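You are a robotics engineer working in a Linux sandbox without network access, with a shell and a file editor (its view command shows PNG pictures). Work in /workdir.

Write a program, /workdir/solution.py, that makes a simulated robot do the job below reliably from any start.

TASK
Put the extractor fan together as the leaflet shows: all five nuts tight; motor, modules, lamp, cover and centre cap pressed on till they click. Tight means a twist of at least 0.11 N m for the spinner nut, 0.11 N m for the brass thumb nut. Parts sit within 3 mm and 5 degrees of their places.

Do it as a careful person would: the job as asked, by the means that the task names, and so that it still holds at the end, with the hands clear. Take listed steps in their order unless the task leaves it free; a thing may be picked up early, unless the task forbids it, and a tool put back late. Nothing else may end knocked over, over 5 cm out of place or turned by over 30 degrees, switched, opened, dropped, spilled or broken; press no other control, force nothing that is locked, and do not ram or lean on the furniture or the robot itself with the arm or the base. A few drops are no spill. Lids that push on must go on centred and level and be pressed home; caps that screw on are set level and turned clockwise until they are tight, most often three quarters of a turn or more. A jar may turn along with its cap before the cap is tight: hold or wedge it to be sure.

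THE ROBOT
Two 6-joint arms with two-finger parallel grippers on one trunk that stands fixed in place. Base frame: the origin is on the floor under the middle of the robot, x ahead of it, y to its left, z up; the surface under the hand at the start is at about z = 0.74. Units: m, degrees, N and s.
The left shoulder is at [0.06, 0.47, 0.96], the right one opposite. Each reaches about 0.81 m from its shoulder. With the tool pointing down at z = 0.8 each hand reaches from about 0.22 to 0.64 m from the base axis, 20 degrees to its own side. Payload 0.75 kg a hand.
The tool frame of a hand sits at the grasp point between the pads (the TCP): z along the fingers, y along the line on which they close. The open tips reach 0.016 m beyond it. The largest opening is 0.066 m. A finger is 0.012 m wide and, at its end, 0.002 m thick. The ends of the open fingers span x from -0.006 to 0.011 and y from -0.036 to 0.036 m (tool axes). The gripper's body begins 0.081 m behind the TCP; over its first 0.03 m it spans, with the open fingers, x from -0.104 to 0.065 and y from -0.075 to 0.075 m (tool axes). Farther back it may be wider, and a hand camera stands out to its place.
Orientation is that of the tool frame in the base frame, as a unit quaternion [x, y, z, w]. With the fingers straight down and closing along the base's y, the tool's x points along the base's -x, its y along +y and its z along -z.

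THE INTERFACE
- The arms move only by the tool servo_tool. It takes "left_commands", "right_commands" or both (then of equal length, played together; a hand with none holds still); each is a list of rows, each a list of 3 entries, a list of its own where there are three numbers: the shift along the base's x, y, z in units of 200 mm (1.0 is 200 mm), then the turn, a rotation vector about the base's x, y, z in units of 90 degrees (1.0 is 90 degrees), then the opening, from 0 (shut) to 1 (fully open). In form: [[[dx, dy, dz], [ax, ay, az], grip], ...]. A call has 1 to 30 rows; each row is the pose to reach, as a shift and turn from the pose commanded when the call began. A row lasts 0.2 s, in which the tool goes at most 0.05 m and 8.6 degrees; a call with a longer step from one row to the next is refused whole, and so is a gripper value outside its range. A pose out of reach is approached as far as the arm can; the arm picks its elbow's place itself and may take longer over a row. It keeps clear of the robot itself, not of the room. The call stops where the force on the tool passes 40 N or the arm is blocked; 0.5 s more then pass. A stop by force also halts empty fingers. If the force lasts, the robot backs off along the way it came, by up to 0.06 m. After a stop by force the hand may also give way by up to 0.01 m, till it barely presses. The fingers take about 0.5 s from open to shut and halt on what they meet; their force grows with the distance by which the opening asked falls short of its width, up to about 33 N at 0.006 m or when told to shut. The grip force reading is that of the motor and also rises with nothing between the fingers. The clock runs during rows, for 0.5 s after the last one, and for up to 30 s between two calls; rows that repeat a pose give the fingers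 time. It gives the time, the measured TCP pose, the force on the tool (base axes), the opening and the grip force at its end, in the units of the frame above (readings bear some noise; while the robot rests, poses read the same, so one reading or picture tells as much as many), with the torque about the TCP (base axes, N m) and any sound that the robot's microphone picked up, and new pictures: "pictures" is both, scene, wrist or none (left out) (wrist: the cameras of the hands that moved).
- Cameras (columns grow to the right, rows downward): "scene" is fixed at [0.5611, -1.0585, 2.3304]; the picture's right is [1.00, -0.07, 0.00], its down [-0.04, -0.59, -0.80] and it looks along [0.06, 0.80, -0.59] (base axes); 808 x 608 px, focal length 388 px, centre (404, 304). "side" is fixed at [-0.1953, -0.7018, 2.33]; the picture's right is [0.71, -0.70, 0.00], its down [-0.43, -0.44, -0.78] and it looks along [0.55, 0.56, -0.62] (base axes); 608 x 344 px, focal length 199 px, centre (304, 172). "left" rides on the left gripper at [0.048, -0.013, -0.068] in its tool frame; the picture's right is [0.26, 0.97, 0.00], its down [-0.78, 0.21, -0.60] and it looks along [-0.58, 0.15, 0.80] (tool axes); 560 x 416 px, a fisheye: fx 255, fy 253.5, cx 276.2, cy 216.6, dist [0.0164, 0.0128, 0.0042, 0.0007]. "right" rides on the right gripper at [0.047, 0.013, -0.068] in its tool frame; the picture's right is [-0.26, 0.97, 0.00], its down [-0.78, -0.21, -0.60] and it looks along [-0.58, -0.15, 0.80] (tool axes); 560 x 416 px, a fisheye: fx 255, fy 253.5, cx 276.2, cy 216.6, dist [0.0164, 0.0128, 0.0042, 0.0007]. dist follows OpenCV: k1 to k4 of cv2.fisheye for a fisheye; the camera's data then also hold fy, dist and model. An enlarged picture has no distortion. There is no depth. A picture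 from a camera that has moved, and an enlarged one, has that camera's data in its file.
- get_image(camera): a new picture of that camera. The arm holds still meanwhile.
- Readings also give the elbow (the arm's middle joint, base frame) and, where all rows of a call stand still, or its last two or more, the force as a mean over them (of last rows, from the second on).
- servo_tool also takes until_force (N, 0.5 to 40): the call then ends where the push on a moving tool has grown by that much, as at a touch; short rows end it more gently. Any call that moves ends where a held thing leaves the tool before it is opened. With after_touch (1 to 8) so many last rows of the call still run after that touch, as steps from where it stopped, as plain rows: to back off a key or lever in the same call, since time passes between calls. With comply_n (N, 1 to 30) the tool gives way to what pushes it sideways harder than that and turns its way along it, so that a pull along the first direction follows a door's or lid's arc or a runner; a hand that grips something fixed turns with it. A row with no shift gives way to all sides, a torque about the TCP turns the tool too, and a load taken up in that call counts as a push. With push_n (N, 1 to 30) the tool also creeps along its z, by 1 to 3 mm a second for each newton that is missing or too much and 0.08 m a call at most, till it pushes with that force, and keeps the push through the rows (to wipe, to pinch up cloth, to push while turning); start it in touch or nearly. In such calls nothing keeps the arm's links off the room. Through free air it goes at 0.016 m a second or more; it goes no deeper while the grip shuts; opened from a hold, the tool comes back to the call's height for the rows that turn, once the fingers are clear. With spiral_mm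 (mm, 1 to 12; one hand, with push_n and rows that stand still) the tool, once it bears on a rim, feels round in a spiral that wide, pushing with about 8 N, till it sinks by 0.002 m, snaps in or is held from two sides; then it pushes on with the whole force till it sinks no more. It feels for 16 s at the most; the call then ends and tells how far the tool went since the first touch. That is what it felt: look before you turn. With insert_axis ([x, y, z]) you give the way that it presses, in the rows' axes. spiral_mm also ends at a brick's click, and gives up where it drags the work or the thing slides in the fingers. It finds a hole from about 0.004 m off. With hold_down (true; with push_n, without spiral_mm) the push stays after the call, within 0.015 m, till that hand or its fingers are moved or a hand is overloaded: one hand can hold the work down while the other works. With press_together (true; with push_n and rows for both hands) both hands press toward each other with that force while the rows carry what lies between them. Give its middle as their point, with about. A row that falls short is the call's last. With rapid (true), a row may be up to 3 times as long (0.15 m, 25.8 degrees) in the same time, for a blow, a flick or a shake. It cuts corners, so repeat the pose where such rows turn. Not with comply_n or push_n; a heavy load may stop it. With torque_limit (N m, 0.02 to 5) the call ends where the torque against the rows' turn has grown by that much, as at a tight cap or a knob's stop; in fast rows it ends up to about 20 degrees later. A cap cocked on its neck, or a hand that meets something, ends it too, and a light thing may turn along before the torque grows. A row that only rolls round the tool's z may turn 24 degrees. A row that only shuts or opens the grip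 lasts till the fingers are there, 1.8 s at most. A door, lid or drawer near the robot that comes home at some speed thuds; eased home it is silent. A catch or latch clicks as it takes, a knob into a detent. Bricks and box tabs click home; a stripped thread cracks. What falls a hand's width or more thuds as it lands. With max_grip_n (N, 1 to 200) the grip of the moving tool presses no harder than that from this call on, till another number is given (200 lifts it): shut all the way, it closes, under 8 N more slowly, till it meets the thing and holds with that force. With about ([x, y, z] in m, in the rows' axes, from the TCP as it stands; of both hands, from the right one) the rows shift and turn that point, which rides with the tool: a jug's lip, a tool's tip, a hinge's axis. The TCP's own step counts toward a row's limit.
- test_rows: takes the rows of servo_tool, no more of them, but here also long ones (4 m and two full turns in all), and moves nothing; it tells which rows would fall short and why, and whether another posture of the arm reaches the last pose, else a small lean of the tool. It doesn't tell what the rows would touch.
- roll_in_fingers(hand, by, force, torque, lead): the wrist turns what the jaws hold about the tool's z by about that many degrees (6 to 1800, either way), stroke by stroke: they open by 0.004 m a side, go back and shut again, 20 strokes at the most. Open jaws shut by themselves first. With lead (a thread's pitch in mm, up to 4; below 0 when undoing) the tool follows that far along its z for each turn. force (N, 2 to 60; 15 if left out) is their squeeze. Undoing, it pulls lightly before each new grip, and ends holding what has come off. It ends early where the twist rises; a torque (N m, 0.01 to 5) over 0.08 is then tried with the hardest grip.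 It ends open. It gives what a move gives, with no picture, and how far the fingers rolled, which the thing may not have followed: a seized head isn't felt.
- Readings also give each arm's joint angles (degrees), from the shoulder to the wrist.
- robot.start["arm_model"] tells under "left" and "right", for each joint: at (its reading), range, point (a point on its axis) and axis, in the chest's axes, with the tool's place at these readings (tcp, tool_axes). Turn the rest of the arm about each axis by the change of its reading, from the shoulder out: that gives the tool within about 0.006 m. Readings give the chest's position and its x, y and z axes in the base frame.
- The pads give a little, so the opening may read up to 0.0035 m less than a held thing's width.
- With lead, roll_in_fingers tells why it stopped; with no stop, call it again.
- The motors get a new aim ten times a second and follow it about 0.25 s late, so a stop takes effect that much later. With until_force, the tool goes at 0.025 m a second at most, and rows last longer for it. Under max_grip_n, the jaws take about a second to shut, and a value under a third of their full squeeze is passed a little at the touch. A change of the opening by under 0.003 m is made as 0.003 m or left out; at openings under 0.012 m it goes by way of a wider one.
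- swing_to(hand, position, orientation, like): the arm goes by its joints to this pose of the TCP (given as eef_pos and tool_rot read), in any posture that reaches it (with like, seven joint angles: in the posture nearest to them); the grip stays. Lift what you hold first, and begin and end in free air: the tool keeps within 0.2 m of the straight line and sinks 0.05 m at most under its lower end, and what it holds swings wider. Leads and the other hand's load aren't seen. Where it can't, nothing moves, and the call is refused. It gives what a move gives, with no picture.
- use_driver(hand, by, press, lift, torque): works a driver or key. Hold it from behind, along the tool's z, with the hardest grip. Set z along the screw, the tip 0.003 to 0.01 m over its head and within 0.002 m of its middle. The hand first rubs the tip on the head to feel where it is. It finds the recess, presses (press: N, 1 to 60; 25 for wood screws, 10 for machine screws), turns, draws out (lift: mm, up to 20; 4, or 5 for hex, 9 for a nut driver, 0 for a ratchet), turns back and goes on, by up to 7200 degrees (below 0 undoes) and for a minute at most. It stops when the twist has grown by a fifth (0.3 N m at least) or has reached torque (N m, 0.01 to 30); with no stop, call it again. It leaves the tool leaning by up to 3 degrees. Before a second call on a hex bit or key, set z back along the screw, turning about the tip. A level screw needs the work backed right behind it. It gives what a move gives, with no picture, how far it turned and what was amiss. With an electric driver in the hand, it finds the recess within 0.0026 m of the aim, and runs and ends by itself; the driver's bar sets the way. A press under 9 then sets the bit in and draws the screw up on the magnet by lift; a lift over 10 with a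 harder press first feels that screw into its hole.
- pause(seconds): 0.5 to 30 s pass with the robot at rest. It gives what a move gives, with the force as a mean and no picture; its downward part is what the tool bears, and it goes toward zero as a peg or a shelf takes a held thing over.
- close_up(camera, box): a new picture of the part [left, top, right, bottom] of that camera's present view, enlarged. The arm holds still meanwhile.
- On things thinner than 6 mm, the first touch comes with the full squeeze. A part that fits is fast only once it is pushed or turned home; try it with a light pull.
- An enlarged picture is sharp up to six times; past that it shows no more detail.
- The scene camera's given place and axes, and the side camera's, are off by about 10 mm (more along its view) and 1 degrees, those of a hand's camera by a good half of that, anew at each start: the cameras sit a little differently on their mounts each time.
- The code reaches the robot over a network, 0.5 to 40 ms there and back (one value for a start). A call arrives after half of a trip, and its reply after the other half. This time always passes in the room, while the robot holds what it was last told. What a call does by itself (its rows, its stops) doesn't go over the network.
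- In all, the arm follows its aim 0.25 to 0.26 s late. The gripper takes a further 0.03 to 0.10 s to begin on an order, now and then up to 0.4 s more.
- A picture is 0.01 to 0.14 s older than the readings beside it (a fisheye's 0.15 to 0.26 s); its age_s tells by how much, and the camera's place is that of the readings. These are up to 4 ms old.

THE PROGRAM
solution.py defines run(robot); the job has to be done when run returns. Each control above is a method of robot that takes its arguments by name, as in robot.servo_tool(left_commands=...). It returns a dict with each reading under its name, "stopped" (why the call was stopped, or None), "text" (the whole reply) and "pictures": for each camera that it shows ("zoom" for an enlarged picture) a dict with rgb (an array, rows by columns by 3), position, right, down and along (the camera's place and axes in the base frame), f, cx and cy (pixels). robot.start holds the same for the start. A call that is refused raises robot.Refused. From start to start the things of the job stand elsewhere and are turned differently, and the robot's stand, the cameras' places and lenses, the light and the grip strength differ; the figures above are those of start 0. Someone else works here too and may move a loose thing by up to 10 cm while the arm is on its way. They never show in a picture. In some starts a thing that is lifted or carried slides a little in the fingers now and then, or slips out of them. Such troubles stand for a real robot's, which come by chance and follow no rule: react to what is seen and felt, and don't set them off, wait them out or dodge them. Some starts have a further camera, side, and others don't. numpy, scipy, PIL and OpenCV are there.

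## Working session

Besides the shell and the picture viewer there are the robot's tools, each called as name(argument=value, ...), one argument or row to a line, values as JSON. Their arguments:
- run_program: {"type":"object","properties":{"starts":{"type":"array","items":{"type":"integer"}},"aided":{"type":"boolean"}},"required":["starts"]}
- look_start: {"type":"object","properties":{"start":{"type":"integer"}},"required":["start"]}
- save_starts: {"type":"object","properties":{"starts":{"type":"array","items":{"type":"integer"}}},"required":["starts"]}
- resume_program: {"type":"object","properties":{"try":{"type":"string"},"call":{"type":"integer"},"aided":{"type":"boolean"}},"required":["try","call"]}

Start 0 reads:
clock: 0.0
left_eef_pos: [0.2854, 0.0532, 1.0644]
left_tool_rot: [0.001, 1.0, 0.007, -0.003]
left_wrist_force: [-0.1, 0.0, 1.2]
left_moment: [0.01, 0.04, 0.01]
left_grip_width: 0.0659
left_grip_force: 0.0
left_joint angles: [61.6, 25.4, 0.0, 53.3, 0.0, 102.2, 61.5]
left_elbow: [0.147, 0.3089, 1.205]
right_eef_pos: [0.2609, -0.1257, 1.0712]
right_tool_rot: [0.0, 1.0, -0.005, -0.003]
right_wrist_force: [1.0, 0.5, -0.7]
right_moment: [0.01, -0.05, 0.0]
right_grip_width: 0.0659
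right_grip_force: 0.0
right_joint angles: [59.7, 8.3, 0.0, 77.4, 0.0, 95.0, 59.6]
right_elbow: [0.111, -0.3821, 1.248]
chest position: [0.0002, 0.0001, 0.9601]
chest axes: [[1.0, -0.0004, 0.0], [0.0004, 1.0, 0.0], [0.0, 0.0, 1.0]]
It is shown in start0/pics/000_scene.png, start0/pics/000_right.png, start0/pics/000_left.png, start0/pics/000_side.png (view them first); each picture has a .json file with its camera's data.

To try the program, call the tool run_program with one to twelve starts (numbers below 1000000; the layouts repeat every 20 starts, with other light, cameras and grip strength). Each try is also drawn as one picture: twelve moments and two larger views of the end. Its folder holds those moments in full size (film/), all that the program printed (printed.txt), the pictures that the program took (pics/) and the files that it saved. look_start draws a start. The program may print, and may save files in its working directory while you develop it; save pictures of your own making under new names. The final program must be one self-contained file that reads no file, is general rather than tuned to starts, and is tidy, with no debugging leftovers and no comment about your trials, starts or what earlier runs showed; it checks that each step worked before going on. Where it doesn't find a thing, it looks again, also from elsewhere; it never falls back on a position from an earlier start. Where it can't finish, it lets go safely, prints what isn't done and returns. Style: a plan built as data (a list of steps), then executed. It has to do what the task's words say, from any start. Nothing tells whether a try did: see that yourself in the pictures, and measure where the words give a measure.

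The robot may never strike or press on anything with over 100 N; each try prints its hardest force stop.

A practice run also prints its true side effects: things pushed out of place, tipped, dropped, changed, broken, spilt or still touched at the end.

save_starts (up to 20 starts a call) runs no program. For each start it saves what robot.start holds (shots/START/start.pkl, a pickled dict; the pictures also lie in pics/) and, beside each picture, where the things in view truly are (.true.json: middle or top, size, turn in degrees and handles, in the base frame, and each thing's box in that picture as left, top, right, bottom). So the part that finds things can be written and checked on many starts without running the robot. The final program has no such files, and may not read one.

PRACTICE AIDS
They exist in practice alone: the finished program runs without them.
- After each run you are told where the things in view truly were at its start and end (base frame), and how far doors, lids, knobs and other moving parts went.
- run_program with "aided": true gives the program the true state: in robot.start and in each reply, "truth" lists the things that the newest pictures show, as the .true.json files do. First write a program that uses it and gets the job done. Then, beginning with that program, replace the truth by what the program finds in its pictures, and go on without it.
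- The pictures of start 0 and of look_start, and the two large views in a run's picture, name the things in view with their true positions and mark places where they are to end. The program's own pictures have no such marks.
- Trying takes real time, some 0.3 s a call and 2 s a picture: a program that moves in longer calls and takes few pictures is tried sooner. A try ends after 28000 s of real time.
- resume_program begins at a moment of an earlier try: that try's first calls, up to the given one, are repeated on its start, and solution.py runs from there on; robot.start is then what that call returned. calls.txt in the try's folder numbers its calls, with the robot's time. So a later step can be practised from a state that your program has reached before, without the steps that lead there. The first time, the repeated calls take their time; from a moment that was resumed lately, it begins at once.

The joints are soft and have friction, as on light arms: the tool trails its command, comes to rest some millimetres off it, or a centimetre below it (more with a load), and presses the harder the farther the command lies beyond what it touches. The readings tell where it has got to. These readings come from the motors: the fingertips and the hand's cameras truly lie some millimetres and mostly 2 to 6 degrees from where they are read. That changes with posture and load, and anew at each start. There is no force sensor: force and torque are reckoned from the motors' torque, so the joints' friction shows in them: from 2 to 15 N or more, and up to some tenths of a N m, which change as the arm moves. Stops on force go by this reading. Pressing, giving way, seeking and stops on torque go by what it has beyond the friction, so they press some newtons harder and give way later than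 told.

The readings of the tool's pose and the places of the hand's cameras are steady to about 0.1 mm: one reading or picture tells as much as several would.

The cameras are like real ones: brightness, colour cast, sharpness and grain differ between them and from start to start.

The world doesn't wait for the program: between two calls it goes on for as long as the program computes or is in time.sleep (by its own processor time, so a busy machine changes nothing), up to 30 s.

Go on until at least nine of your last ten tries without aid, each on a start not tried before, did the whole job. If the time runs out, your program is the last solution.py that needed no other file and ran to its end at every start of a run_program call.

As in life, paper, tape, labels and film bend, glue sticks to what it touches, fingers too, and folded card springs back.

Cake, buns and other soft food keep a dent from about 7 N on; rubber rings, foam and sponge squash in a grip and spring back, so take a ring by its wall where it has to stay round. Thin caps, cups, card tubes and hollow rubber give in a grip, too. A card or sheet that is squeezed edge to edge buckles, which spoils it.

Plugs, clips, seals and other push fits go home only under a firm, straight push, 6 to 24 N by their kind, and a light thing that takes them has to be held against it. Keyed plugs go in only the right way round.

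```bash
cd /workdir; ls -laR . | head -60; nproc; free -g; python3 -V; pip list 2>/dev/null
```

```text
.:
total 16
drwxr-xr-x  4 agent agent 4096 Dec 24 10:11 .
drwxr-xr-x 22 root  root  4096 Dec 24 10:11 ..
drwxr-xr-x  2 agent agent 4096 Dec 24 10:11 pics
drwxr-xr-x  3 agent agent 4096 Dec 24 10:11 start0

./pics:
total 8
drwxr-xr-x 2 agent agent 4096 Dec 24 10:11 .
drwxr-xr-x 4 agent agent 4096 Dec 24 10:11 ..

./start0:
total 12
drwxr-xr-x 3 agent agent 4096 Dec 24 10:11 .
drwxr-xr-x 4 agent agent 4096 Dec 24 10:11 ..
drwxr-xr-x 2 agent agent 4096 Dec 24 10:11 pics

./start0/pics:
total 1768
drwxr-xr-x 2 agent agent   4096 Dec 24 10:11 .
drwxr-xr-x 3 agent agent   4096 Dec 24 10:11 ..
-rw-r--r-- 1 agent agent    273 Jan  1  1970 000_left.json
-rw-r--r-- 1 agent agent 404895 Jan  1  1970 000_left.png
-rw-r--r-- 1 agent agent    275 Jan  1  1970 000_right.json
-rw-r--r-- 1 agent agent 338847 Jan  1  1970 000_right.png
-rw-r--r-- 1 agent agent    199 Jan  1  1970 000_scene.json
-rw-r--r-- 1 agent agent 714924 Jan  1  1970 000_scene.png
-rw-r--r-- 1 agent agent    197 Jan  1  1970 000_side.json
-rw-r--r-- 1 agent agent 322291 Jan  1  1970 000_side.png
2
               total        used        free      shared  buff/cache   available
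Mem:               3           0           3           0           0           3
Swap:              0           0           0
Python 3.13.15
```

View /workdir/start0/pics/000_scene.png

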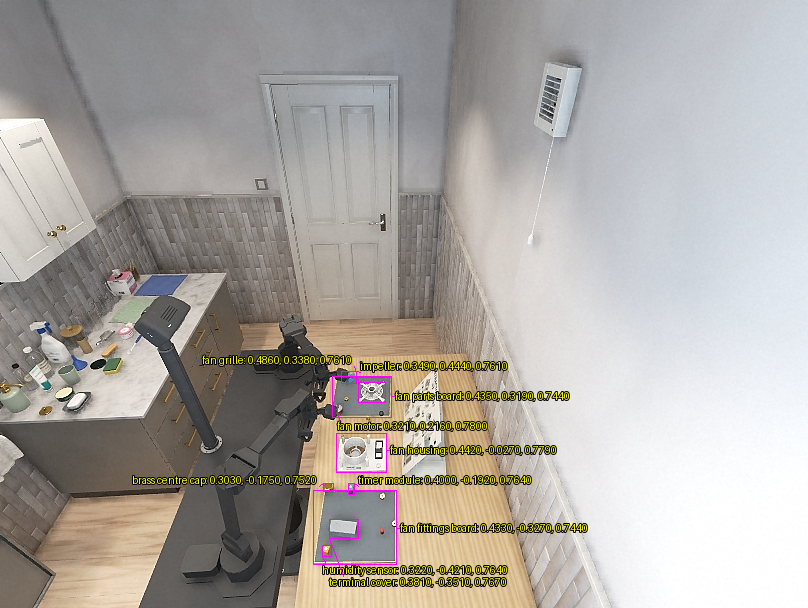

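View /workdir/start0/pics/000_right.png

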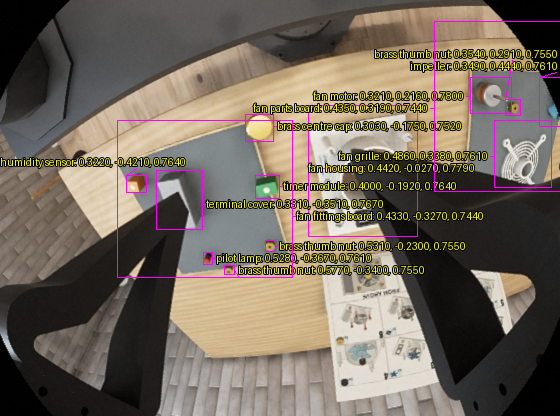

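View /workdir/start0/pics/000_left.png

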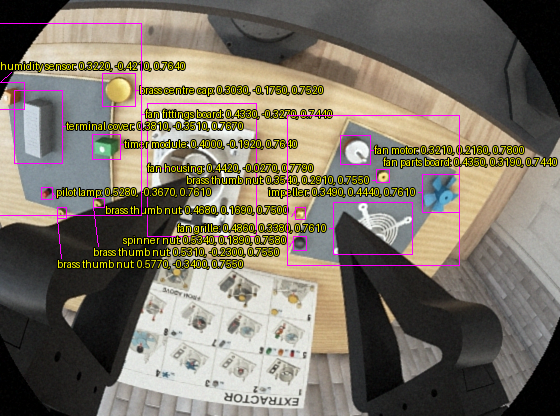

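View /workdir/start0/pics/000_side.png

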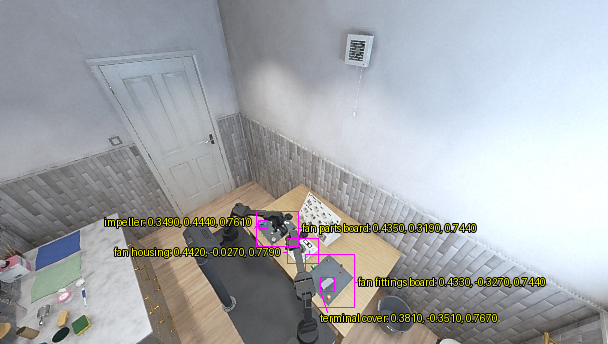

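save_starts(
  starts=[0,1,2,3,4,5,6,7,8,9,10,11,12,13,14,15,16,17,18,19],
)

```text
shots/0: start.pkl, pics/000_scene.true.json, pics/000_right.true.json, pics/000_left.true.json, pics/000_side.true.json
shots/1: start.pkl, pics/000_scene.true.json, pics/000_right.true.json, pics/000_left.true.json, pics/000_side.true.json
shots/2: start.pkl, pics/000_scene.true.json, pics/000_right.true.json, pics/000_left.true.json, pics/000_side.true.json
shots/3: start.pkl, pics/000_scene.true.json, pics/000_right.true.json, pics/000_left.true.json, pics/000_side.true.json
shots/4: start.pkl, pics/000_scene.true.json, pics/000_right.true.json, pics/000_left.true.json, pics/000_side.true.json
shots/5: start.pkl, pics/000_scene.true.json, pics/000_right.true.json, pics/000_left.true.json, pics/000_side.true.json
shots/6: start.pkl, pics/000_scene.true.json, pics/000_right.true.json, pics/000_left.true.json, pics/000_side.true.json
shots/7: start.pkl, pics/000_scene.true.json, pics/000_right.true.json, pics/000_left.true.json, pics/000_side.true.json
shots/8: start.pkl, pics/000_scene.true.json, pics/000_right.true.json, pics/000_left.true.json, pics/000_side.true.json
shots/9: start.pkl, pics/000_scene.true.json, pics/000_right.true.json, pics/000_left.true.json, pics/000_side.true.json
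shots/10: start.pkl, pics/000_scene.true.json, pics/000_right.true.json, pics/000_left.true.json, pics/000_side.true.json
shots/11: start.pkl, pics/000_scene.true.json, pics/000_right.true.json, pics/000_left.true.json, pics/000_side.true.json
shots/12: start.pkl, pics/000_scene.true.json, pics/000_right.true.json, pics/000_left.true.json, pics/000_side.true.json
shots/13: start.pkl, pics/000_scene.true.json, pics/000_right.true.json, pics/000_left.true.json, pics/000_side.true.json
shots/14: start.pkl, pics/000_scene.true.json, pics/000_right.true.json, pics/000_left.true.json, pics/000_side.true.json
shots/15: start.pkl, pics/000_scene.true.json, pics/000_right.true.json, pics/000_left.true.json, pics/000_side.true.json
shots/16: start.pkl, pics/000_scene.true.json, pics/000_right.true.json, pics/000_left.true.json, pics/000_side.true.json
shots/17: start.pkl, pics/000_scene.true.json, pics/000_right.true.json, pics/000_left.true.json, pics/000_side.true.json
shots/18: start.pkl, pics/000_scene.true.json, pics/000_right.true.json, pics/000_left.true.json, pics/000_side.true.json
shots/19: start.pkl, pics/000_scene.true.json, pics/000_right.true.json, pics/000_left.true.json, pics/000_side.true.json
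```

```bash
cd /workdir; cat start0/pics/*.json; python3 -c "
import numpy, scipy, cv2, PIL; print(numpy.__version__, scipy.__version__, cv2.__version__, PIL.__version__)
import importlib
for m in ['matplotlib','skimage','sklearn','torch','mujoco','numba']:
    try: importlib.import_module(m); print(m,'ok')
    except Exception as e: print(m,'no')
"; which gcc g++ cc
```

```text
{"position": [0.2397, 0.0394, 1.1333], "right": [-0.2535, 0.9673, 0.0147], "down": [0.7802, 0.1954, 0.5943], "along": [0.5719, 0.1622, -0.8041], "f": 255.0, "cx": 276.2, "cy": 216.6, "fy": 253.5, "dist": [0.0164, 0.0128, 0.0042, 0.0007], "model": "fisheye", "age_s": 0.159}{"position": [0.2147, -0.1128, 1.1387], "right": [0.2562, 0.9665, -0.0121], "down": [0.7792, -0.1992, 0.5943], "along": [0.572, -0.1618, -0.8041], "f": 255.0, "cx": 276.2, "cy": 216.6, "fy": 253.5, "dist": [0.0164, 0.0128, 0.0042, 0.0007], "model": "fisheye", "age_s": 0.195}{"position": [0.5611, -1.0585, 2.3304], "right": [0.9975, -0.0706, 0.0], "down": [-0.0419, -0.5922, -0.8047], "along": [0.0568, 0.8027, -0.5937], "f": 388.4, "cx": 404.0, "cy": 304.0, "age_s": 0.082}{"position": [-0.1953, -0.7018, 2.33], "right": [0.7135, -0.7006, 0.0], "down": [-0.4346, -0.4426, -0.7844], "along": [0.5495, 0.5597, -0.6203], "f": 199.2, "cx": 304.0, "cy": 172.0, "age_s": 0.04}2.3.5 1.16.1 4.12.0 12.3.0
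matplotlib no
skimage no
sklearn no
torch no
mujoco ok
numba nowhich: no gcc in (/usr/local/sbin:/usr/local/bin:/usr/sbin:/usr/bin:/sbin:/bin)
which: no g++ in (/usr/local/sbin:/usr/local/bin:/usr/sbin:/usr/bin:/sbin:/bin)
which: no cc in (/usr/local/sbin:/usr/local/bin:/usr/sbin:/usr/bin:/sbin:/bin)
```

```bash
cd /workdir; ls shots/0 shots/0/pics; cat shots/0/pics/000_left.true.json; echo; python3 -c "
import pickle
d=pickle.load(open('shots/0/start.pkl','rb'))
for k,v in d.items():
    if k=='pictures':
        for c,p in v.items(): print(c,{a:(b if a!='rgb' else b.shape) for a,b in p.items()})
    else: print(k,':',v)
"
```

```text
shots/0:
pics
start.pkl

shots/0/pics:
000_left.json
000_left.png
000_left.true.json
000_right.json
000_right.png
000_right.true.json
000_scene.json
000_scene.png
000_scene.true.json
000_side.json
000_side.png
000_side.true.json
{"time_s": 0.0, "things": [{"name": "fan housing", "centre": [0.442, -0.027, 0.779], "size": [0.216, 0.16, 0.079], "yaw": -2.0, "tilt": 0, "foot_top_z": [0.74, 0.819], "box": [147, 103, 256, 236]}, {"name": "impeller", "centre": [0.349, 0.444, 0.761], "size": [0.085, 0.089, 0.024], "yaw": 164.0, "tilt": 0, "foot_top_z": [0.749, 0.773], "box": [422, 174, 459, 212]}, {"name": "fan grille", "centre": [0.486, 0.338, 0.761], "size": [0.134, 0.134, 0.024], "yaw": 177.0, "tilt": 0, "foot_top_z": [0.749, 0.773], "box": [333, 202, 412, 254]}, {"name": "fan motor", "centre": [0.321, 0.216, 0.78], "size": [0.04, 0.04, 0.063], "yaw": -125.0, "tilt": 0, "foot_top_z": [0.749, 0.812], "box": [340, 135, 370, 164]}, {"name": "spinner nut", "centre": [0.534, 0.189, 0.758], "size": [0.024, 0.024, 0.018], "yaw": 126.0, "tilt": 0, "foot_top_z": [0.749, 0.767], "box": [293, 236, 306, 250]}, {"name": "timer module", "centre": [0.4, -0.192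, 0.764], "size": [0.022, 0.034, 0.03], "yaw": 178.0, "tilt": 0, "foot_top_z": [0.749, 0.778], "box": [92, 134, 120, 159]}, {"name": "humidity sensor", "centre": [0.322, -0.421, 0.764], "size": [0.022, 0.022, 0.03], "yaw": -19.0, "tilt": 0, "foot_top_z": [0.749, 0.778], "box": [-1, 82, 24, 109]}, {"name": "pilot lamp", "centre": [0.528, -0.367, 0.761], "size": [0.014, 0.014, 0.024], "yaw": 161.0, "tilt": 0, "foot_top_z": [0.749, 0.773], "box": [41, 187, 52, 199]}, {"name": "terminal cover", "centre": [0.381, -0.351, 0.767], "size": [0.042, 0.099, 0.036], "yaw": -99.0, "tilt": 0, "foot_top_z": [0.749, 0.785], "box": [14, 90, 62, 163]}, {"name": "brass thumb nut", "centre": [0.354, 0.291, 0.755], "size": [0.02, 0.019, 0.012], "yaw": 48.0, "tilt": 0, "foot_top_z": [0.749, 0.761], "box": [376, 169, 389, 182]}, {"name": "brass thumb nut", "centre": [0.468, 0.169, 0.75], "size": [0.02, 0.019, 0.012], "yaw": 173.0, "tilt": 90, "foot_top_z": [0.737, 0.762], "box": [295, 207, 305, 219]}, {"name": "brass thumb nut", "centre": [0.531, -0.23, 0.755], "size": [0.02, 0.019, 0.012], "yaw": 30.0, "tilt": 0, "foot_top_z": [0.749, 0.761], "box": [93, 198, 104, 207]}, {"name": "brass thumb nut", "centre": [0.577, -0.34, 0.755], "size": [0.02, 0.019, 0.012], "yaw": -90.0, "tilt": 0, "foot_top_z": [0.749, 0.761], "box": [57, 207, 66, 218]}, {"name": "brass centre cap", "centre": [0.303, -0.175, 0.752], "size": [0.042, 0.042, 0.014], "yaw": 33.0, "tilt": 23, "foot_top_z": [0.734, 0.77], "box": [102, 73, 135, 106]}, {"name": "fan fittings board", "centre": [0.433, -0.327, 0.744], "size": [0.27, 0.3, 0.009], "yaw": -93.0, "tilt": 0, "foot_top_z": [0.74, 0.749], "box": [-16, 23, 141, 215]}, {"name": "fan parts board", "centre": [0.435, 0.319, 0.744], "size": [0.27, 0.3, 0.009], "yaw": -93.0, "tilt":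 0, "foot_top_z": [0.74, 0.749], "box": [287, 115, 459, 265]}]}
stopped : None
text : clock: 0.0
left_eef_pos: [0.2854, 0.0532, 1.0644]
left_tool_rot: [0.001, 1.0, 0.007, -0.003]
left_wrist_force: [-0.1, 0.0, 1.2]
left_moment: [0.01, 0.04, 0.01]
left_grip_width: 0.0659
left_grip_force: 0.0
left_joint angles: [61.6, 25.4, 0.0, 53.3, 0.0, 102.2, 61.5]
left_elbow: [0.147, 0.3089, 1.205]
right_eef_pos: [0.2609, -0.1257, 1.0712]
right_tool_rot: [0.0, 1.0, -0.005, -0.003]
right_wrist_force: [1.0, 0.5, -0.7]
right_moment: [0.01, -0.05, 0.0]
right_grip_width: 0.0659
right_grip_force: 0.0
right_joint angles: [59.7, 8.3, 0.0, 77.4, 0.0, 95.0, 59.6]
right_elbow: [0.111, -0.3821, 1.248]
chest position: [0.0002, 0.0001, 0.9601]
chest axes: [[1.0, -0.0004, 0.0], [0.0004, 1.0, 0.0], [0.0, 0.0, 1.0]]
clock : 0.0
left_eef_pos : [0.2854, 0.0532, 1.0644]
left_tool_rot : [0.001, 1.0, 0.007, -0.003]
left_wrist_force : [-0.1, 0.0, 1.2]
left_moment : [0.01, 0.04, 0.01]
left_grip_width : 0.0659
left_grip_force : 0.0
left_joint angles : [61.6, 25.4, 0.0, 53.3, 0.0, 102.2, 61.5]
left_elbow : [0.147, 0.3089, 1.205]
right_eef_pos : [0.2609, -0.1257, 1.0712]
right_tool_rot : [0.0, 1.0, -0.005, -0.003]
right_wrist_force : [1.0, 0.5, -0.7]
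right_moment : [0.01, -0.05, 0.0]
right_grip_width : 0.0659
right_grip_force : 0.0
right_joint angles : [59.7, 8.3, 0.0, 77.4, 0.0, 95.0, 59.6]
right_elbow : [0.111, -0.3821, 1.248]
chest position : [0.0002, 0.0001, 0.9601]
chest axes : [[1.0, -0.0004, 0.0], [0.0004, 1.0, 0.0], [0.0, 0.0, 1.0]]
scene {'position': array([ 0.5611, -1.0585,  2.3304]), 'right': array([ 0.9975, -0.0706,  0.    ]), 'down': array([-0.0419, -0.5922, -0.8047]), 'along': array([ 0.0568,  0.8027, -0.5937]), 'f': 388.4, 'cx': 404.0, 'cy': 304.0, 'age_s': 0.082, 'rgb': (608, 808, 3)}
right {'position': array([ 0.2147, -0.1128,  1.1387]), 'right': array([ 0.2562,  0.9665, -0.0121]), 'down': array([ 0.7792, -0.1992,  0.5943]), 'along': array([ 0.572 , -0.1618, -0.8041]), 'f': 255.0, 'cx': 276.2, 'cy': 216.6, 'fy': 253.5, 'dist': array([0.0164, 0.0128, 0.0042, 0.0007]), 'model': 'fisheye', 'age_s': 0.195, 'rgb': (416, 560, 3)}
left {'position': array([0.2397, 0.0394, 1.1333]), 'right': array([-0.2535,  0.9673,  0.0147]), 'down': array([0.7802, 0.1954, 0.5943]), 'along': array([ 0.5719,  0.1622, -0.8041]), 'f': 255.0, 'cx': 276.2, 'cy': 216.6, 'fy': 253.5, 'dist': array([0.0164, 0.0128, 0.0042, 0.0007]), 'model': 'fisheye', 'age_s': 0.159, 'rgb': (416, 560, 3)}
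side {'position': array([-0.1953, -0.7018,  2.33  ]), 'right': array([ 0.7135, -0.7006,  0.    ]), 'down': array([-0.4346, -0.4426, -0.7844]), 'along': array([ 0.5495,  0.5597, -0.6203]), 'f': 199.2, 'cx': 304.0, 'cy': 172.0, 'age_s': 0.04, 'rgb': (344, 608, 3)}
arm_model : {'left': {'at': [61.63, 25.4, 0.0, 53.33, -0.02, 102.16, 61.51], 'range': [[-175.0, 175.0], [-104.0, 70.0], [0.0, 0.0], [2.0, 178.0], [-175.0, 175.0], [-105.0, 126.0], [-175.0, 175.0]], 'point': [[0.06, 0.47, -0.048], [0.06, 0.47, 0.0], [0.06, 0.47, 0.0], [0.1467, 0.3095, 0.2455], [0.2399, 0.1369, 0.2846], [0.2865, 0.0506, 0.3041], [0.2858, 0.052, 0.1994]], 'axis': [[0.0, 0.0, -1.0], [0.8799, 0.4752, 0.0], [0.0, 0.0, 0.0], [0.8799, 0.4752, 0.0], [-0.466, 0.8629, -0.1955], [0.8798, 0.4753, 0.0003], [0.0071, -0.0138, 0.9999]], 'slides': [False, False, False, False, False, False, False], 'tcp': [0.2852, 0.0533, 0.1044], 'tool_axes': [[-1.0, 0.0011, 0.0063], [0.0011, 0.9999, 0.0138], [-0.0063, 0.0138, -0.9999]]}, 'right': {'at': [59.68, 8.27, 0.0, 77.4, 0.04, 95.04, 59.59], 'range': [[-175.0, 175.0], [-104.0, 70.0], [0.0, 0.0], [2.0, 178.0], [-175.0, 175.0], [-105.0, 126.0], [-175.0, 175.0]], 'point': [[0.06, -0.47, -0.0481], [0.06, -0.47, 0.0], [0.06, -0.47, 0.0], [0.1115, -0.3819, 0.2883], [0.2122, -0.2097, 0.3034], [0.2625, -0.1236, 0.3109], [0.2618, -0.1247, 0.2062]], 'axis': [[0.0, 0.0, 1.0], [-0.8632, 0.5048, 0.0], [0.0, 0.0, 0.0], [-0.8632, 0.5048, 0.0], [0.5033, 0.8608, 0.0754], [-0.8633, 0.5047, 0.0007], [-0.0069, -0.0104, -0.9999]], 'slides': [False, False, False, False, False, False, False], 'tcp': [0.2612, -0.1257, 0.1112], 'tool_axes': [[-1.0, -0.0008, 0.0061], [-0.0009, 0.9999, -0.0104], [-0.0061, -0.0104, -0.9999]]}}
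```

```bash
cd /workdir; cat > /workdir/t_list.py <<'E'
import json,glob,sys
for s in range(20):
    th={}
    for c in ['scene','left','right','side']:
        try: d=json.load(open(f'shots/{s}/pics/000_{c}.true.json'))
        except: continue
        for t in d['things']:
            th[(t['name'],tuple(t['centre']))]=t
    print('start',s, len(th))
    print('  '+' | '.join(f"{t['name'].replace('fan ','').replace('brass ','')[:9]} {t['centre'][0]:.3f},{t['centre'][1]:.3f} y{t['yaw']:.0f}"+(f" T{t['tilt']}" if t['tilt'] else '') for k,t in sorted(th.items())))
E
python3 t_list.py
```

```text
start 0 16
  centre ca 0.303,-0.175 y33 T23 | thumb nut 0.354,0.291 y48 | thumb nut 0.468,0.169 y173 T90 | thumb nut 0.531,-0.230 y30 | thumb nut 0.577,-0.340 y-90 | fittings  0.433,-0.327 y-93 | grille 0.486,0.338 y177 | housing 0.442,-0.027 y-2 | motor 0.321,0.216 y-125 | parts boa 0.435,0.319 y-93 | humidity  0.322,-0.421 y-19 | impeller 0.349,0.444 y164 | pilot lam 0.528,-0.367 y161 | spinner n 0.534,0.189 y126 | terminal  0.381,-0.351 y-99 | timer mod 0.400,-0.192 y178
start 1 16
  centre ca 0.372,-0.314 y-166 | thumb nut 0.293,-0.474 y146 | thumb nut 0.311,0.147 y-117 | thumb nut 0.465,-0.520 y-113 | thumb nut 0.557,0.126 y-66 T33 | fittings  0.422,-0.414 y-86 | grille 0.547,0.340 y-3 | housing 0.419,-0.113 y32 | motor 0.291,0.211 y-81 | parts boa 0.398,0.258 y-90 | humidity  0.470,-0.445 y123 | impeller 0.465,0.184 y58 | pilot lam 0.477,-0.359 y-156 | spinner n 0.390,0.379 y103 | terminal  0.543,-0.404 y20 | timer mod 0.367,-0.504 y-173
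start 2 16
  centre ca 0.552,-0.094 y151 T21 | thumb nut 0.307,-0.335 y-170 | thumb nut 0.310,0.388 y74 | thumb nut 0.515,0.272 y-128 T37 | thumb nut 0.529,-0.338 y-102 | fittings  0.410,-0.233 y-94 | grille 0.507,0.549 y92 | housing 0.386,0.138 y-7 | motor 0.302,0.283 y-159 | parts boa 0.413,0.414 y-89 | humidity  0.411,-0.209 y92 | impeller 0.347,0.528 y7 | pilot lam 0.360,-0.162 y49 | spinner n 0.455,0.283 y-30 | terminal  0.307,-0.277 y-86 | timer mod 0.316,-0.394 y92 T90
start 3 16
  centre ca 0.338,-0.357 y31 | thumb nut 0.322,0.450 y131 | thumb nut 0.525,0.213 y90 | thumb nut 0.554,-0.379 y-132 | thumb nut 0.581,-0.218 y108 | fittings  0.438,-0.315 y-86 | grille 0.578,0.401 y-95 | housing 0.438,0.001 y-74 | motor 0.338,0.213 y11 | parts boa 0.447,0.324 y-89 | humidity  0.304,-0.212 y122 | impeller 0.442,0.325 y171 | pilot lam 0.289,-0.250 y166 | spinner n 0.402,0.452 y-137 | terminal  0.525,-0.460 y-129 T8 | timer mod 0.468,-0.283 y107
start 4 16
  centre ca 0.474,-0.170 y35 | thumb nut 0.329,-0.172 y-175 | thumb nut 0.352,0.442 y-75 | thumb nut 0.389,0.361 y131 | thumb nut 0.590,-0.179 y-167 | fittings  0.419,-0.159 y-87 | grille 0.575,0.505 y179 T7 | housing 0.441,0.122 y-15 | motor 0.466,0.332 y-166 | parts boa 0.413,0.464 y-90 | humidity  0.286,-0.291 y-178 | impeller 0.363,0.561 y69 | pilot lam 0.566,-0.101 y33 | spinner n 0.276,0.319 y-1 T28 | terminal  0.509,-0.307 y69 T10 | timer mod 0.346,-0.305 y-137 T29
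start 5 16
  centre ca 0.316,-0.427 y107 | thumb nut 0.324,0.448 y148 | thumb nut 0.416,0.184 y120 | thumb nut 0.429,-0.207 y-93 | thumb nut 0.531,-0.291 y-37 | fittings  0.417,-0.329 y-92 | grille 0.556,0.401 y148 | housing 0.432,-0.011 y-93 | motor 0.306,0.229 y-139 | parts boa 0.416,0.317 y-97 | humidity  0.492,-0.199 y152 | impeller 0.338,0.331 y51 | pilot lam 0.373,-0.413 y-166 | spinner n 0.422,0.291 y99 | terminal  0.427,-0.447 y-175 | timer mod 0.529,-0.403 y12
start 6 16
  centre ca 0.400,-0.330 y74 | thumb nut 0.366,-0.386 y-27 | thumb nut 0.374,0.250 y-10 | thumb nut 0.389,-0.277 y86 | thumb nut 0.410,0.242 y-1 | fittings  0.418,-0.327 y-90 | grille 0.497,0.341 y-97 | housing 0.441,-0.007 y-56 | motor 0.305,0.214 y40 | parts boa 0.424,0.304 y-97 | humidity  0.365,-0.491 y-2 T90 | impeller 0.351,0.366 y-97 | pilot lam 0.434,-0.174 y10 | spinner n 0.480,0.448 y143 | terminal  0.513,-0.357 y-43 | timer mod 0.335,-0.288 y149
start 7 16
  centre ca 0.561,-0.198 y-95 | thumb nut 0.320,0.330 y-26 | thumb nut 0.425,0.355 y65 | thumb nut 0.446,-0.376 y-68 | thumb nut 0.456,-0.464 y70 T31 | fittings  0.429,-0.314 y-98 | grille 0.547,0.350 y15 | housing 0.412,-0.015 y144 | motor 0.310,0.234 y-122 | parts boa 0.429,0.337 y-100 | humidity  0.404,-0.239 y10 | impeller 0.353,0.450 y97 | pilot lam 0.457,-0.302 y95 | spinner n 0.460,0.238 y-2 | terminal  0.381,-0.385 y161 | timer mod 0.581,-0.293 y145
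start 8 16
  centre ca 0.591,-0.229 y-58 | thumb nut 0.441,0.361 y-50 | thumb nut 0.517,-0.278 y7 | thumb nut 0.545,0.305 y-159 | thumb nut 0.553,-0.122 y-140 | fittings  0.411,-0.216 y-89 | grille 0.483,0.551 y-151 T6 | housing 0.464,0.065 y26 | motor 0.327,0.362 y173 | parts boa 0.421,0.409 y-88 | humidity  0.360,-0.278 y117 | impeller 0.324,0.452 y88 | pilot lam 0.269,-0.169 y98 | spinner n 0.585,0.311 y-10 T27 | terminal  0.396,-0.368 y118 T9 | timer mod 0.382,-0.219 y28
start 9 15
  centre ca 0.431,-0.144 y4 | thumb nut 0.361,-0.410 y-8 T35 | thumb nut 0.361,-0.216 y-9 | thumb nut 0.426,0.335 y89 | thumb nut 0.492,0.233 y-9 | fittings  0.458,-0.274 y-95 | grille 0.618,0.362 y-32 | housing 0.505,0.037 y-95 | motor 0.429,0.208 y-109 T17 | humidity  0.519,-0.315 y-170 | impeller 0.427,0.428 y6 | pilot lam 0.375,-0.343 y-171 | spinner n 0.542,0.205 y-95 | terminal  0.586,-0.286 y1 | timer mod 0.318,-0.391 y139
start 10 16
  centre ca 0.374,-0.235 y146 | thumb nut 0.332,0.223 y-20 | thumb nut 0.422,0.237 y131 | thumb nut 0.431,-0.391 y-89 | thumb nut 0.468,-0.406 y-10 | fittings  0.407,-0.369 y-90 | grille 0.547,0.291 y-77 | housing 0.408,-0.056 y174 | motor 0.371,0.147 y-87 | parts boa 0.423,0.256 y-94 | humidity  0.390,-0.333 y90 | impeller 0.383,0.359 y-58 | pilot lam 0.514,-0.436 y94 | spinner n 0.302,0.098 y-97 T180 | terminal  0.561,-0.373 y105 T9 | timer mod 0.328,-0.527 y-55 T90
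start 11 16
  centre ca 0.383,-0.334 y-23 | thumb nut 0.341,-0.272 y-25 | thumb nut 0.380,0.220 y118 | thumb nut 0.380,0.463 y169 T90 | thumb nut 0.444,-0.234 y30 | fittings  0.431,-0.320 y-100 | grille 0.535,0.415 y29 | housing 0.491,-0.025 y91 | motor 0.317,0.161 y-76 T21 | parts boa 0.402,0.313 y-90 | humidity  0.614,-0.355 y154 T90 | impeller 0.342,0.305 y-10 | pilot lam 0.553,-0.422 y37 | spinner n 0.469,0.180 y112 | terminal  0.312,-0.449 y160 T8 | timer mod 0.508,-0.460 y176
start 12 16
  centre ca 0.387,-0.460 y82 T25 | thumb nut 0.383,-0.208 y-2 | thumb nut 0.391,0.435 y78 | thumb nut 0.528,0.158 y149 | thumb nut 0.568,-0.211 y63 | fittings  0.428,-0.318 y-93 | grille 0.573,0.365 y-28 | housing 0.437,-0.012 y-113 | motor 0.360,0.230 y15 | parts boa 0.426,0.297 y-96 | humidity  0.531,-0.255 y33 | impeller 0.359,0.343 y157 | pilot lam 0.494,-0.452 y133 | spinner n 0.311,0.179 y-71 | terminal  0.329,-0.303 y170 | timer mod 0.484,-0.198 y-59
start 13 16
  centre ca 0.535,-0.436 y-19 | thumb nut 0.315,-0.430 y-100 | thumb nut 0.386,-0.289 y46 | thumb nut 0.467,0.176 y-84 | thumb nut 0.546,0.237 y92 | fittings  0.419,-0.333 y-87 | grille 0.548,0.353 y103 | housing 0.442,-0.018 y-104 | motor 0.322,0.176 y-171 | parts boa 0.438,0.279 y-89 | humidity  0.551,-0.202 y101 | impeller 0.337,0.275 y-96 | pilot lam 0.482,-0.294 y-129 | spinner n 0.408,0.359 y-70 | terminal  0.564,-0.343 y-125 | timer mod 0.304,-0.348 y28
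start 14 16
  centre ca 0.441,-0.358 y-64 | thumb nut 0.325,-0.432 y-173 | thumb nut 0.339,0.224 y-114 | thumb nut 0.410,0.183 y-161 | thumb nut 0.507,-0.274 y47 | fittings  0.428,-0.323 y-90 | grille 0.576,0.358 y-6 T5 | housing 0.476,-0.044 y87 | motor 0.441,0.246 y-104 | parts boa 0.424,0.273 y-79 | humidity  0.390,-0.212 y-174 | impeller 0.317,0.353 y-48 | pilot lam 0.426,-0.166 y-179 T90 | spinner n 0.589,0.194 y172 | terminal  0.587,-0.364 y103 T9 | timer mod 0.518,-0.490 y-63 T90
start 15 16
  centre ca 0.446,-0.435 y-28 | thumb nut 0.313,0.325 y179 T33 | thumb nut 0.530,-0.289 y-28 | thumb nut 0.560,0.195 y-82 | thumb nut 0.590,-0.292 y169 | fittings  0.421,-0.418 y-93 | grille 0.496,0.309 y132 | housing 0.425,-0.103 y97 | motor 0.338,0.134 y-88 | parts boa 0.433,0.191 y-85 | humidity  0.481,-0.357 y-21 | impeller 0.348,0.237 y-85 | pilot lam 0.270,-0.509 y4 | spinner n 0.486,0.062 y-66 | terminal  0.375,-0.537 y168 | timer mod 0.290,-0.471 y78
start 16 16
  centre ca 0.353,-0.310 y-89 | thumb nut 0.411,0.434 y-27 | thumb nut 0.415,-0.346 y-53 | thumb nut 0.442,0.207 y32 | fittings  0.389,-0.282 y-89 | grille 0.530,0.501 y25 T6 | housing 0.399,0.012 y-5 | leaflet 0.689,0.111 y-91 | motor 0.467,0.314 y165 | parts boa 0.383,0.397 y-88 | humidity  0.479,-0.121 y-125 T90 | impeller 0.325,0.331 y70 | pilot lam 0.535,-0.227 y-126 | spinner n 0.533,0.272 y-61 | terminal  0.321,-0.412 y-129 | timer mod 0.490,-0.292 y169
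start 17 16
  centre ca 0.360,-0.141 y-149 | thumb nut 0.387,0.356 y-9 | thumb nut 0.416,-0.076 y36 T35 | thumb nut 0.473,-0.278 y-115 | thumb nut 0.482,0.341 y-130 | fittings  0.373,-0.222 y-88 | grille 0.499,0.464 y-68 | housing 0.413,0.119 y-101 | motor 0.274,0.333 y-47 | parts boa 0.362,0.423 y-93 | humidity  0.327,-0.208 y121 | impeller 0.326,0.523 y-122 | pilot lam 0.502,-0.148 y149 | spinner n 0.343,0.320 y-60 | terminal  0.408,-0.355 y61 | timer mod 0.292,-0.108 y18
start 18 16
  centre ca 0.353,-0.410 y-129 | thumb nut 0.329,0.259 y20 | thumb nut 0.365,0.431 y-136 | thumb nut 0.401,-0.281 y23 | thumb nut 0.593,-0.188 y-98 T90 | fittings  0.425,-0.290 y-91 | grille 0.506,0.419 y77 | housing 0.427,0.021 y159 | motor 0.561,0.210 y-170 T28 | parts boa 0.424,0.360 y-90 | humidity  0.353,-0.309 y-125 | impeller 0.419,0.207 y-80 T11 | pilot lam 0.467,-0.418 y102 | spinner n 0.299,0.491 y51 | terminal  0.504,-0.294 y-56 | timer mod 0.387,-0.185 y158
start 19 16
  centre ca 0.355,-0.334 y88 | thumb nut 0.300,-0.343 y158 | thumb nut 0.302,0.359 y-77 | thumb nut 0.534,0.246 y81 | thumb nut 0.566,-0.248 y-16 | fittings  0.427,-0.357 y-96 | grille 0.532,0.427 y-10 | housing 0.418,0.013 y-166 | motor 0.553,0.157 y91 T17 | parts boa 0.424,0.330 y-97 | humidity  0.475,-0.353 y145 | impeller 0.345,0.450 y112 | pilot lam 0.303,-0.458 y-105 | spinner n 0.327,0.270 y-17 | terminal  0.539,-0.440 y176 | timer mod 0.441,-0.235 y-161
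```

```bash
cd /workdir; cat > solution.py <<'E'
import numpy as np, pickle
def run(robot):
    print([m for m in dir(robot) if not m.startswith('_')])
    r=robot.close_up(camera='scene', box=[300,350,460,570])
    print(r['text']); print({k:(v if k!='rgb' else v.shape) for k,v in r['pictures']['zoom'].items()})
    r=robot.close_up(camera='left', box=[100,270,330,416])
    print(r['text']); print({k:(v if k!='rgb' else v.shape) for k,v in r['pictures']['zoom'].items()})
    r=robot.close_up(camera='scene', box=[330,420,400,480])
    print(r['text']); print({k:(v if k!='rgb' else v.shape) for k,v in r['pictures']['zoom'].items()})
    print(robot.start.get('truth'))
E
```

```text
(no output)
```

run_program(
  starts=[0],
  aided=true,
)

```text
start 0: the program ran to its end; ended at 0 s after 3 calls; force stops 0; side effects: none; picture: runs/002_start0/film.png
truly, at the start (base frame, m): fan housing middle [0.442, -0.027, 0.779], turned -2.0 degrees; impeller middle [0.349, 0.444, 0.761], turned 164.0 degrees; fan grille middle [0.486, 0.338, 0.761], turned 177.0 degrees; fan motor middle [0.321, 0.216, 0.78], turned -125.0 degrees; spinner nut middle [0.534, 0.189, 0.758], turned 126.0 degrees; timer module middle [0.4, -0.192, 0.764], turned 178.0 degrees; humidity sensor middle [0.322, -0.421, 0.764], turned -19.0 degrees; pilot lamp middle [0.528, -0.367, 0.761], turned 161.0 degrees; terminal cover middle [0.381, -0.351, 0.767], turned -99.0 degrees; brass thumb nut middle [0.354, 0.291, 0.755], turned 48.0 degrees; brass thumb nut middle [0.468, 0.169, 0.75], turned 173.0 degrees; brass thumb nut middle [0.531, -0.23, 0.755], turned 30.0 degrees; brass thumb nut middle [0.577, -0.34, 0.755], turned -90.0 degrees; brass centre cap middle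 [0.303, -0.175, 0.752], turned 33.0 degrees; fan fittings board middle [0.433, -0.327, 0.744], turned -93.0 degrees; fan parts board middle [0.435, 0.319, 0.744], turned -93.0 degrees
truly, at the end (base frame, m): fan housing middle [0.442, -0.027, 0.779], turned -2.0 degrees; impeller middle [0.349, 0.444, 0.761], turned 164.0 degrees; fan grille middle [0.486, 0.338, 0.761], turned 177.0 degrees; fan motor middle [0.321, 0.216, 0.78], turned -125.0 degrees; spinner nut middle [0.534, 0.189, 0.758], turned 126.0 degrees; timer module middle [0.4, -0.192, 0.764], turned 178.0 degrees; humidity sensor middle [0.322, -0.421, 0.764], turned -19.0 degrees; pilot lamp middle [0.528, -0.367, 0.761], turned 161.0 degrees; terminal cover middle [0.381, -0.351, 0.767], turned -99.0 degrees; brass thumb nut middle [0.354, 0.291, 0.755], turned 48.0 degrees; brass thumb nut middle [0.468, 0.169, 0.75], turned 173.0 degrees; brass thumb nut middle [0.531, -0.23, 0.755], turned 30.0 degrees; brass thumb nut middle [0.577, -0.34, 0.755], turned -90.0 degrees; brass centre cap middle [0.303, -0.175, 0.752], turned 33.0 degrees; fan fittings board middle [0.433, -0.327, 0.744], turned -93.0 degrees; fan parts board middle [0.435, 0.319, 0.744], turned -93.0 degrees
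 0.    ]), 'down': array([-0.0419, -0.5922, -0.8047]), 'along': array([ 0.0568,  0.8027, -0.5937]), 'f': 3935.9, 'cx': 799.2, 'cy': -1175.5, 'age_s': 0.075, 'rgb': (608, 808, 3)}
[{'name': 'fan housing', 'centre': [0.442, -0.027, 0.779], 'size': [0.216, 0.16, 0.079], 'yaw': -2.0, 'tilt': 0, 'foot_top_z': [0.74, 0.819]}, {'name': 'impeller', 'centre': [0.349, 0.444, 0.761], 'size': [0.085, 0.089, 0.024], 'yaw': 164.0, 'tilt': 0, 'foot_top_z': [0.749, 0.773]}, {'name': 'fan grille', 'centre': [0.486, 0.338, 0.761], 'size': [0.134, 0.134, 0.024], 'yaw': 177.0, 'tilt': 0, 'foot_top_z': [0.749, 0.773]}, {'name': 'fan motor', 'centre': [0.321, 0.216, 0.78], 'size': [0.04, 0.04, 0.063], 'yaw': -125.0, 'tilt': 0, 'foot_top_z': [0.749, 0.812]}, {'name': 'spinner nut', 'centre': [0.534, 0.189, 0.758], 'size': [0.024, 0.024, 0.018], 'yaw': 126.0, 'tilt': 0, 'foot_top_z': [0.749, 0.767]}, {'name': 'timer module', 'centre': [0.4, -0.192, 0.764], 'size': [0.022, 0.034, 0.03], 'yaw': 178.0, 'tilt': 0, 'foot_top_z': [0.749, 0.778]}, {'name': 'humidity sensor', 'centre': [0.322, -0.421, 0.764], 'size': [0.022, 0.022, 0.03], 'yaw': -19.0, 'tilt': 0, 'foot_top_z': [0.749, 0.778]}, {'name': 'pilot lamp', 'centre': [0.528, -0.367, 0.761], 'size': [0.014, 0.014, 0.024], 'yaw': 161.0, 'tilt': 0, 'foot_top_z': [0.749, 0.773]}, {'name': 'terminal cover', 'centre': [0.381, -0.351, 0.767], 'size': [0.042, 0.099, 0.036], 'yaw': -99.0, 'tilt': 0, 'foot_top_z': [0.749, 0.785]}, {'name': 'brass thumb nut', 'centre': [0.354, 0.291, 0.755], 'size': [0.02, 0.019, 0.012], 'yaw': 48.0, 'tilt': 0, 'foot_top_z': [0.749, 0.761]}, {'name': 'brass thumb nut', 'centre': [0.468, 0.169, 0.75], 'size': [0.02, 0.019, 0.012], 'yaw': 173.0, 'tilt': 90, 'foot_top_z': [0.737, 0.762]}, {'name': 'brass thumb nut', 'centre':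 [0.531, -0.23, 0.755], 'size': [0.02, 0.019, 0.012], 'yaw': 30.0, 'tilt': 0, 'foot_top_z': [0.749, 0.761]}, {'name': 'brass thumb nut', 'centre': [0.577, -0.34, 0.755], 'size': [0.02, 0.019, 0.012], 'yaw': -90.0, 'tilt': 0, 'foot_top_z': [0.749, 0.761]}, {'name': 'brass centre cap', 'centre': [0.303, -0.175, 0.752], 'size': [0.042, 0.042, 0.014], 'yaw': 33.0, 'tilt': 23, 'foot_top_z': [0.734, 0.77]}, {'name': 'fan fittings board', 'centre': [0.433, -0.327, 0.744], 'size': [0.27, 0.3, 0.009], 'yaw': -93.0, 'tilt': 0, 'foot_top_z': [0.74, 0.749]}, {'name': 'fan parts board', 'centre': [0.435, 0.319, 0.744], 'size': [0.27, 0.3, 0.009], 'yaw': -93.0, 'tilt': 0, 'foot_top_z': [0.74, 0.749]}]
```

```bash
cd /workdir; ls -R runs/002_start0; head -c 1500 runs/002_start0/printed.txt; cat runs/002_start0/calls.txt
```

```text
runs/002_start0:
calls.txt
film
film.png
pics
printed.txt
solution.py

runs/002_start0/film:
00_0s.png
01_0s.png
02_0s.png
03_0s.png
04_0s.png
05_0s.png
06_0s.png
07_0s.png
08_0s.png
09_0s.png
10_0s.png
11_0s.png

runs/002_start0/pics:
000_left.json
000_left.png
000_right.json
000_right.png
000_scene.json
000_scene.png
000_side.json
000_side.png
001_zoom.json
001_zoom.png
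002_zoom.json
002_zoom.png
003_zoom.json
003_zoom.png
['Refused', 'start']
2.76 times; it has an f, cx and cy of its own
{'position': array([ 0.5611, -1.0585,  2.3304]), 'right': array([ 0.9975, -0.0706,  0.    ]), 'down': array([-0.0419, -0.5922, -0.8047]), 'along': array([ 0.0568,  0.8027, -0.5937]), 'f': 1073.4, 'cx': 470.3, 'cy': -127.1, 'age_s': 0.045, 'rgb': (608, 808, 3)}
1.66 times; it has an f, cx and cy of its own
{'position': array([0.2397, 0.0395, 1.1333]), 'right': array([-0.2538,  0.9672,  0.0147]), 'down': array([0.7801, 0.1957, 0.5943]), 'along': array([ 0.5718,  0.1624, -0.8041]), 'f': 424.0, 'cx': 446.6, 'cy': -20.4, 'age_s': 0.176, 'rgb': (560, 560, 3)}
10.13 times; it has an f, cx and cy of its own
{'position': array([ 0.5611, -1.0585,  2.3304]), 'right': array([ 0.9975, -0.0706,  0.    ]), 'down': array([-0.0419, -0.5922, -0.8047]), 'along': array([ 0.0568,  0.8027, -0.5937]), 'f': 3935.9, 'cx': 799.2, 'cy': -1175.5, 'age_s': 0.075, 'rgb': (608, 808, 3)}
[{'name': 'fan housing', 'centre': [0.442, -0.027, 0.779], 'size': [0.216, 0.16, 0.079], 'yaw': -2.0, 'tilt': 0, 'foot_top_z': [0.74, 0.819]}, {'name': 'impeller', 'centre': [0.349, 0.444, 0.761], 'size': [0.085, 0.089, 0.024], 'yaw': 164.0, 'tilt': 0, 'foot_top_z': [0.749, 0.773]}, {'name': 'fan grille', 'centre': [0.486, 0.338, 0.761], 'size': [0.134, 0.134, 0.024], 'yaw': 177.0, 'tilt': 0, 'foot_top_z': [0.749, 0.773]}, {'name': 'fan motor', 'centre': [0.321, 0.216, 0.78], 'size': [0.04, 0.04, 0.063], 'yaw': -125.0, 'tilt': 0, 'foot_top_z': [0.749, 0.812]1 0.0 s close_up
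2 0.1 s close_up
3 0.1 s close_up
```

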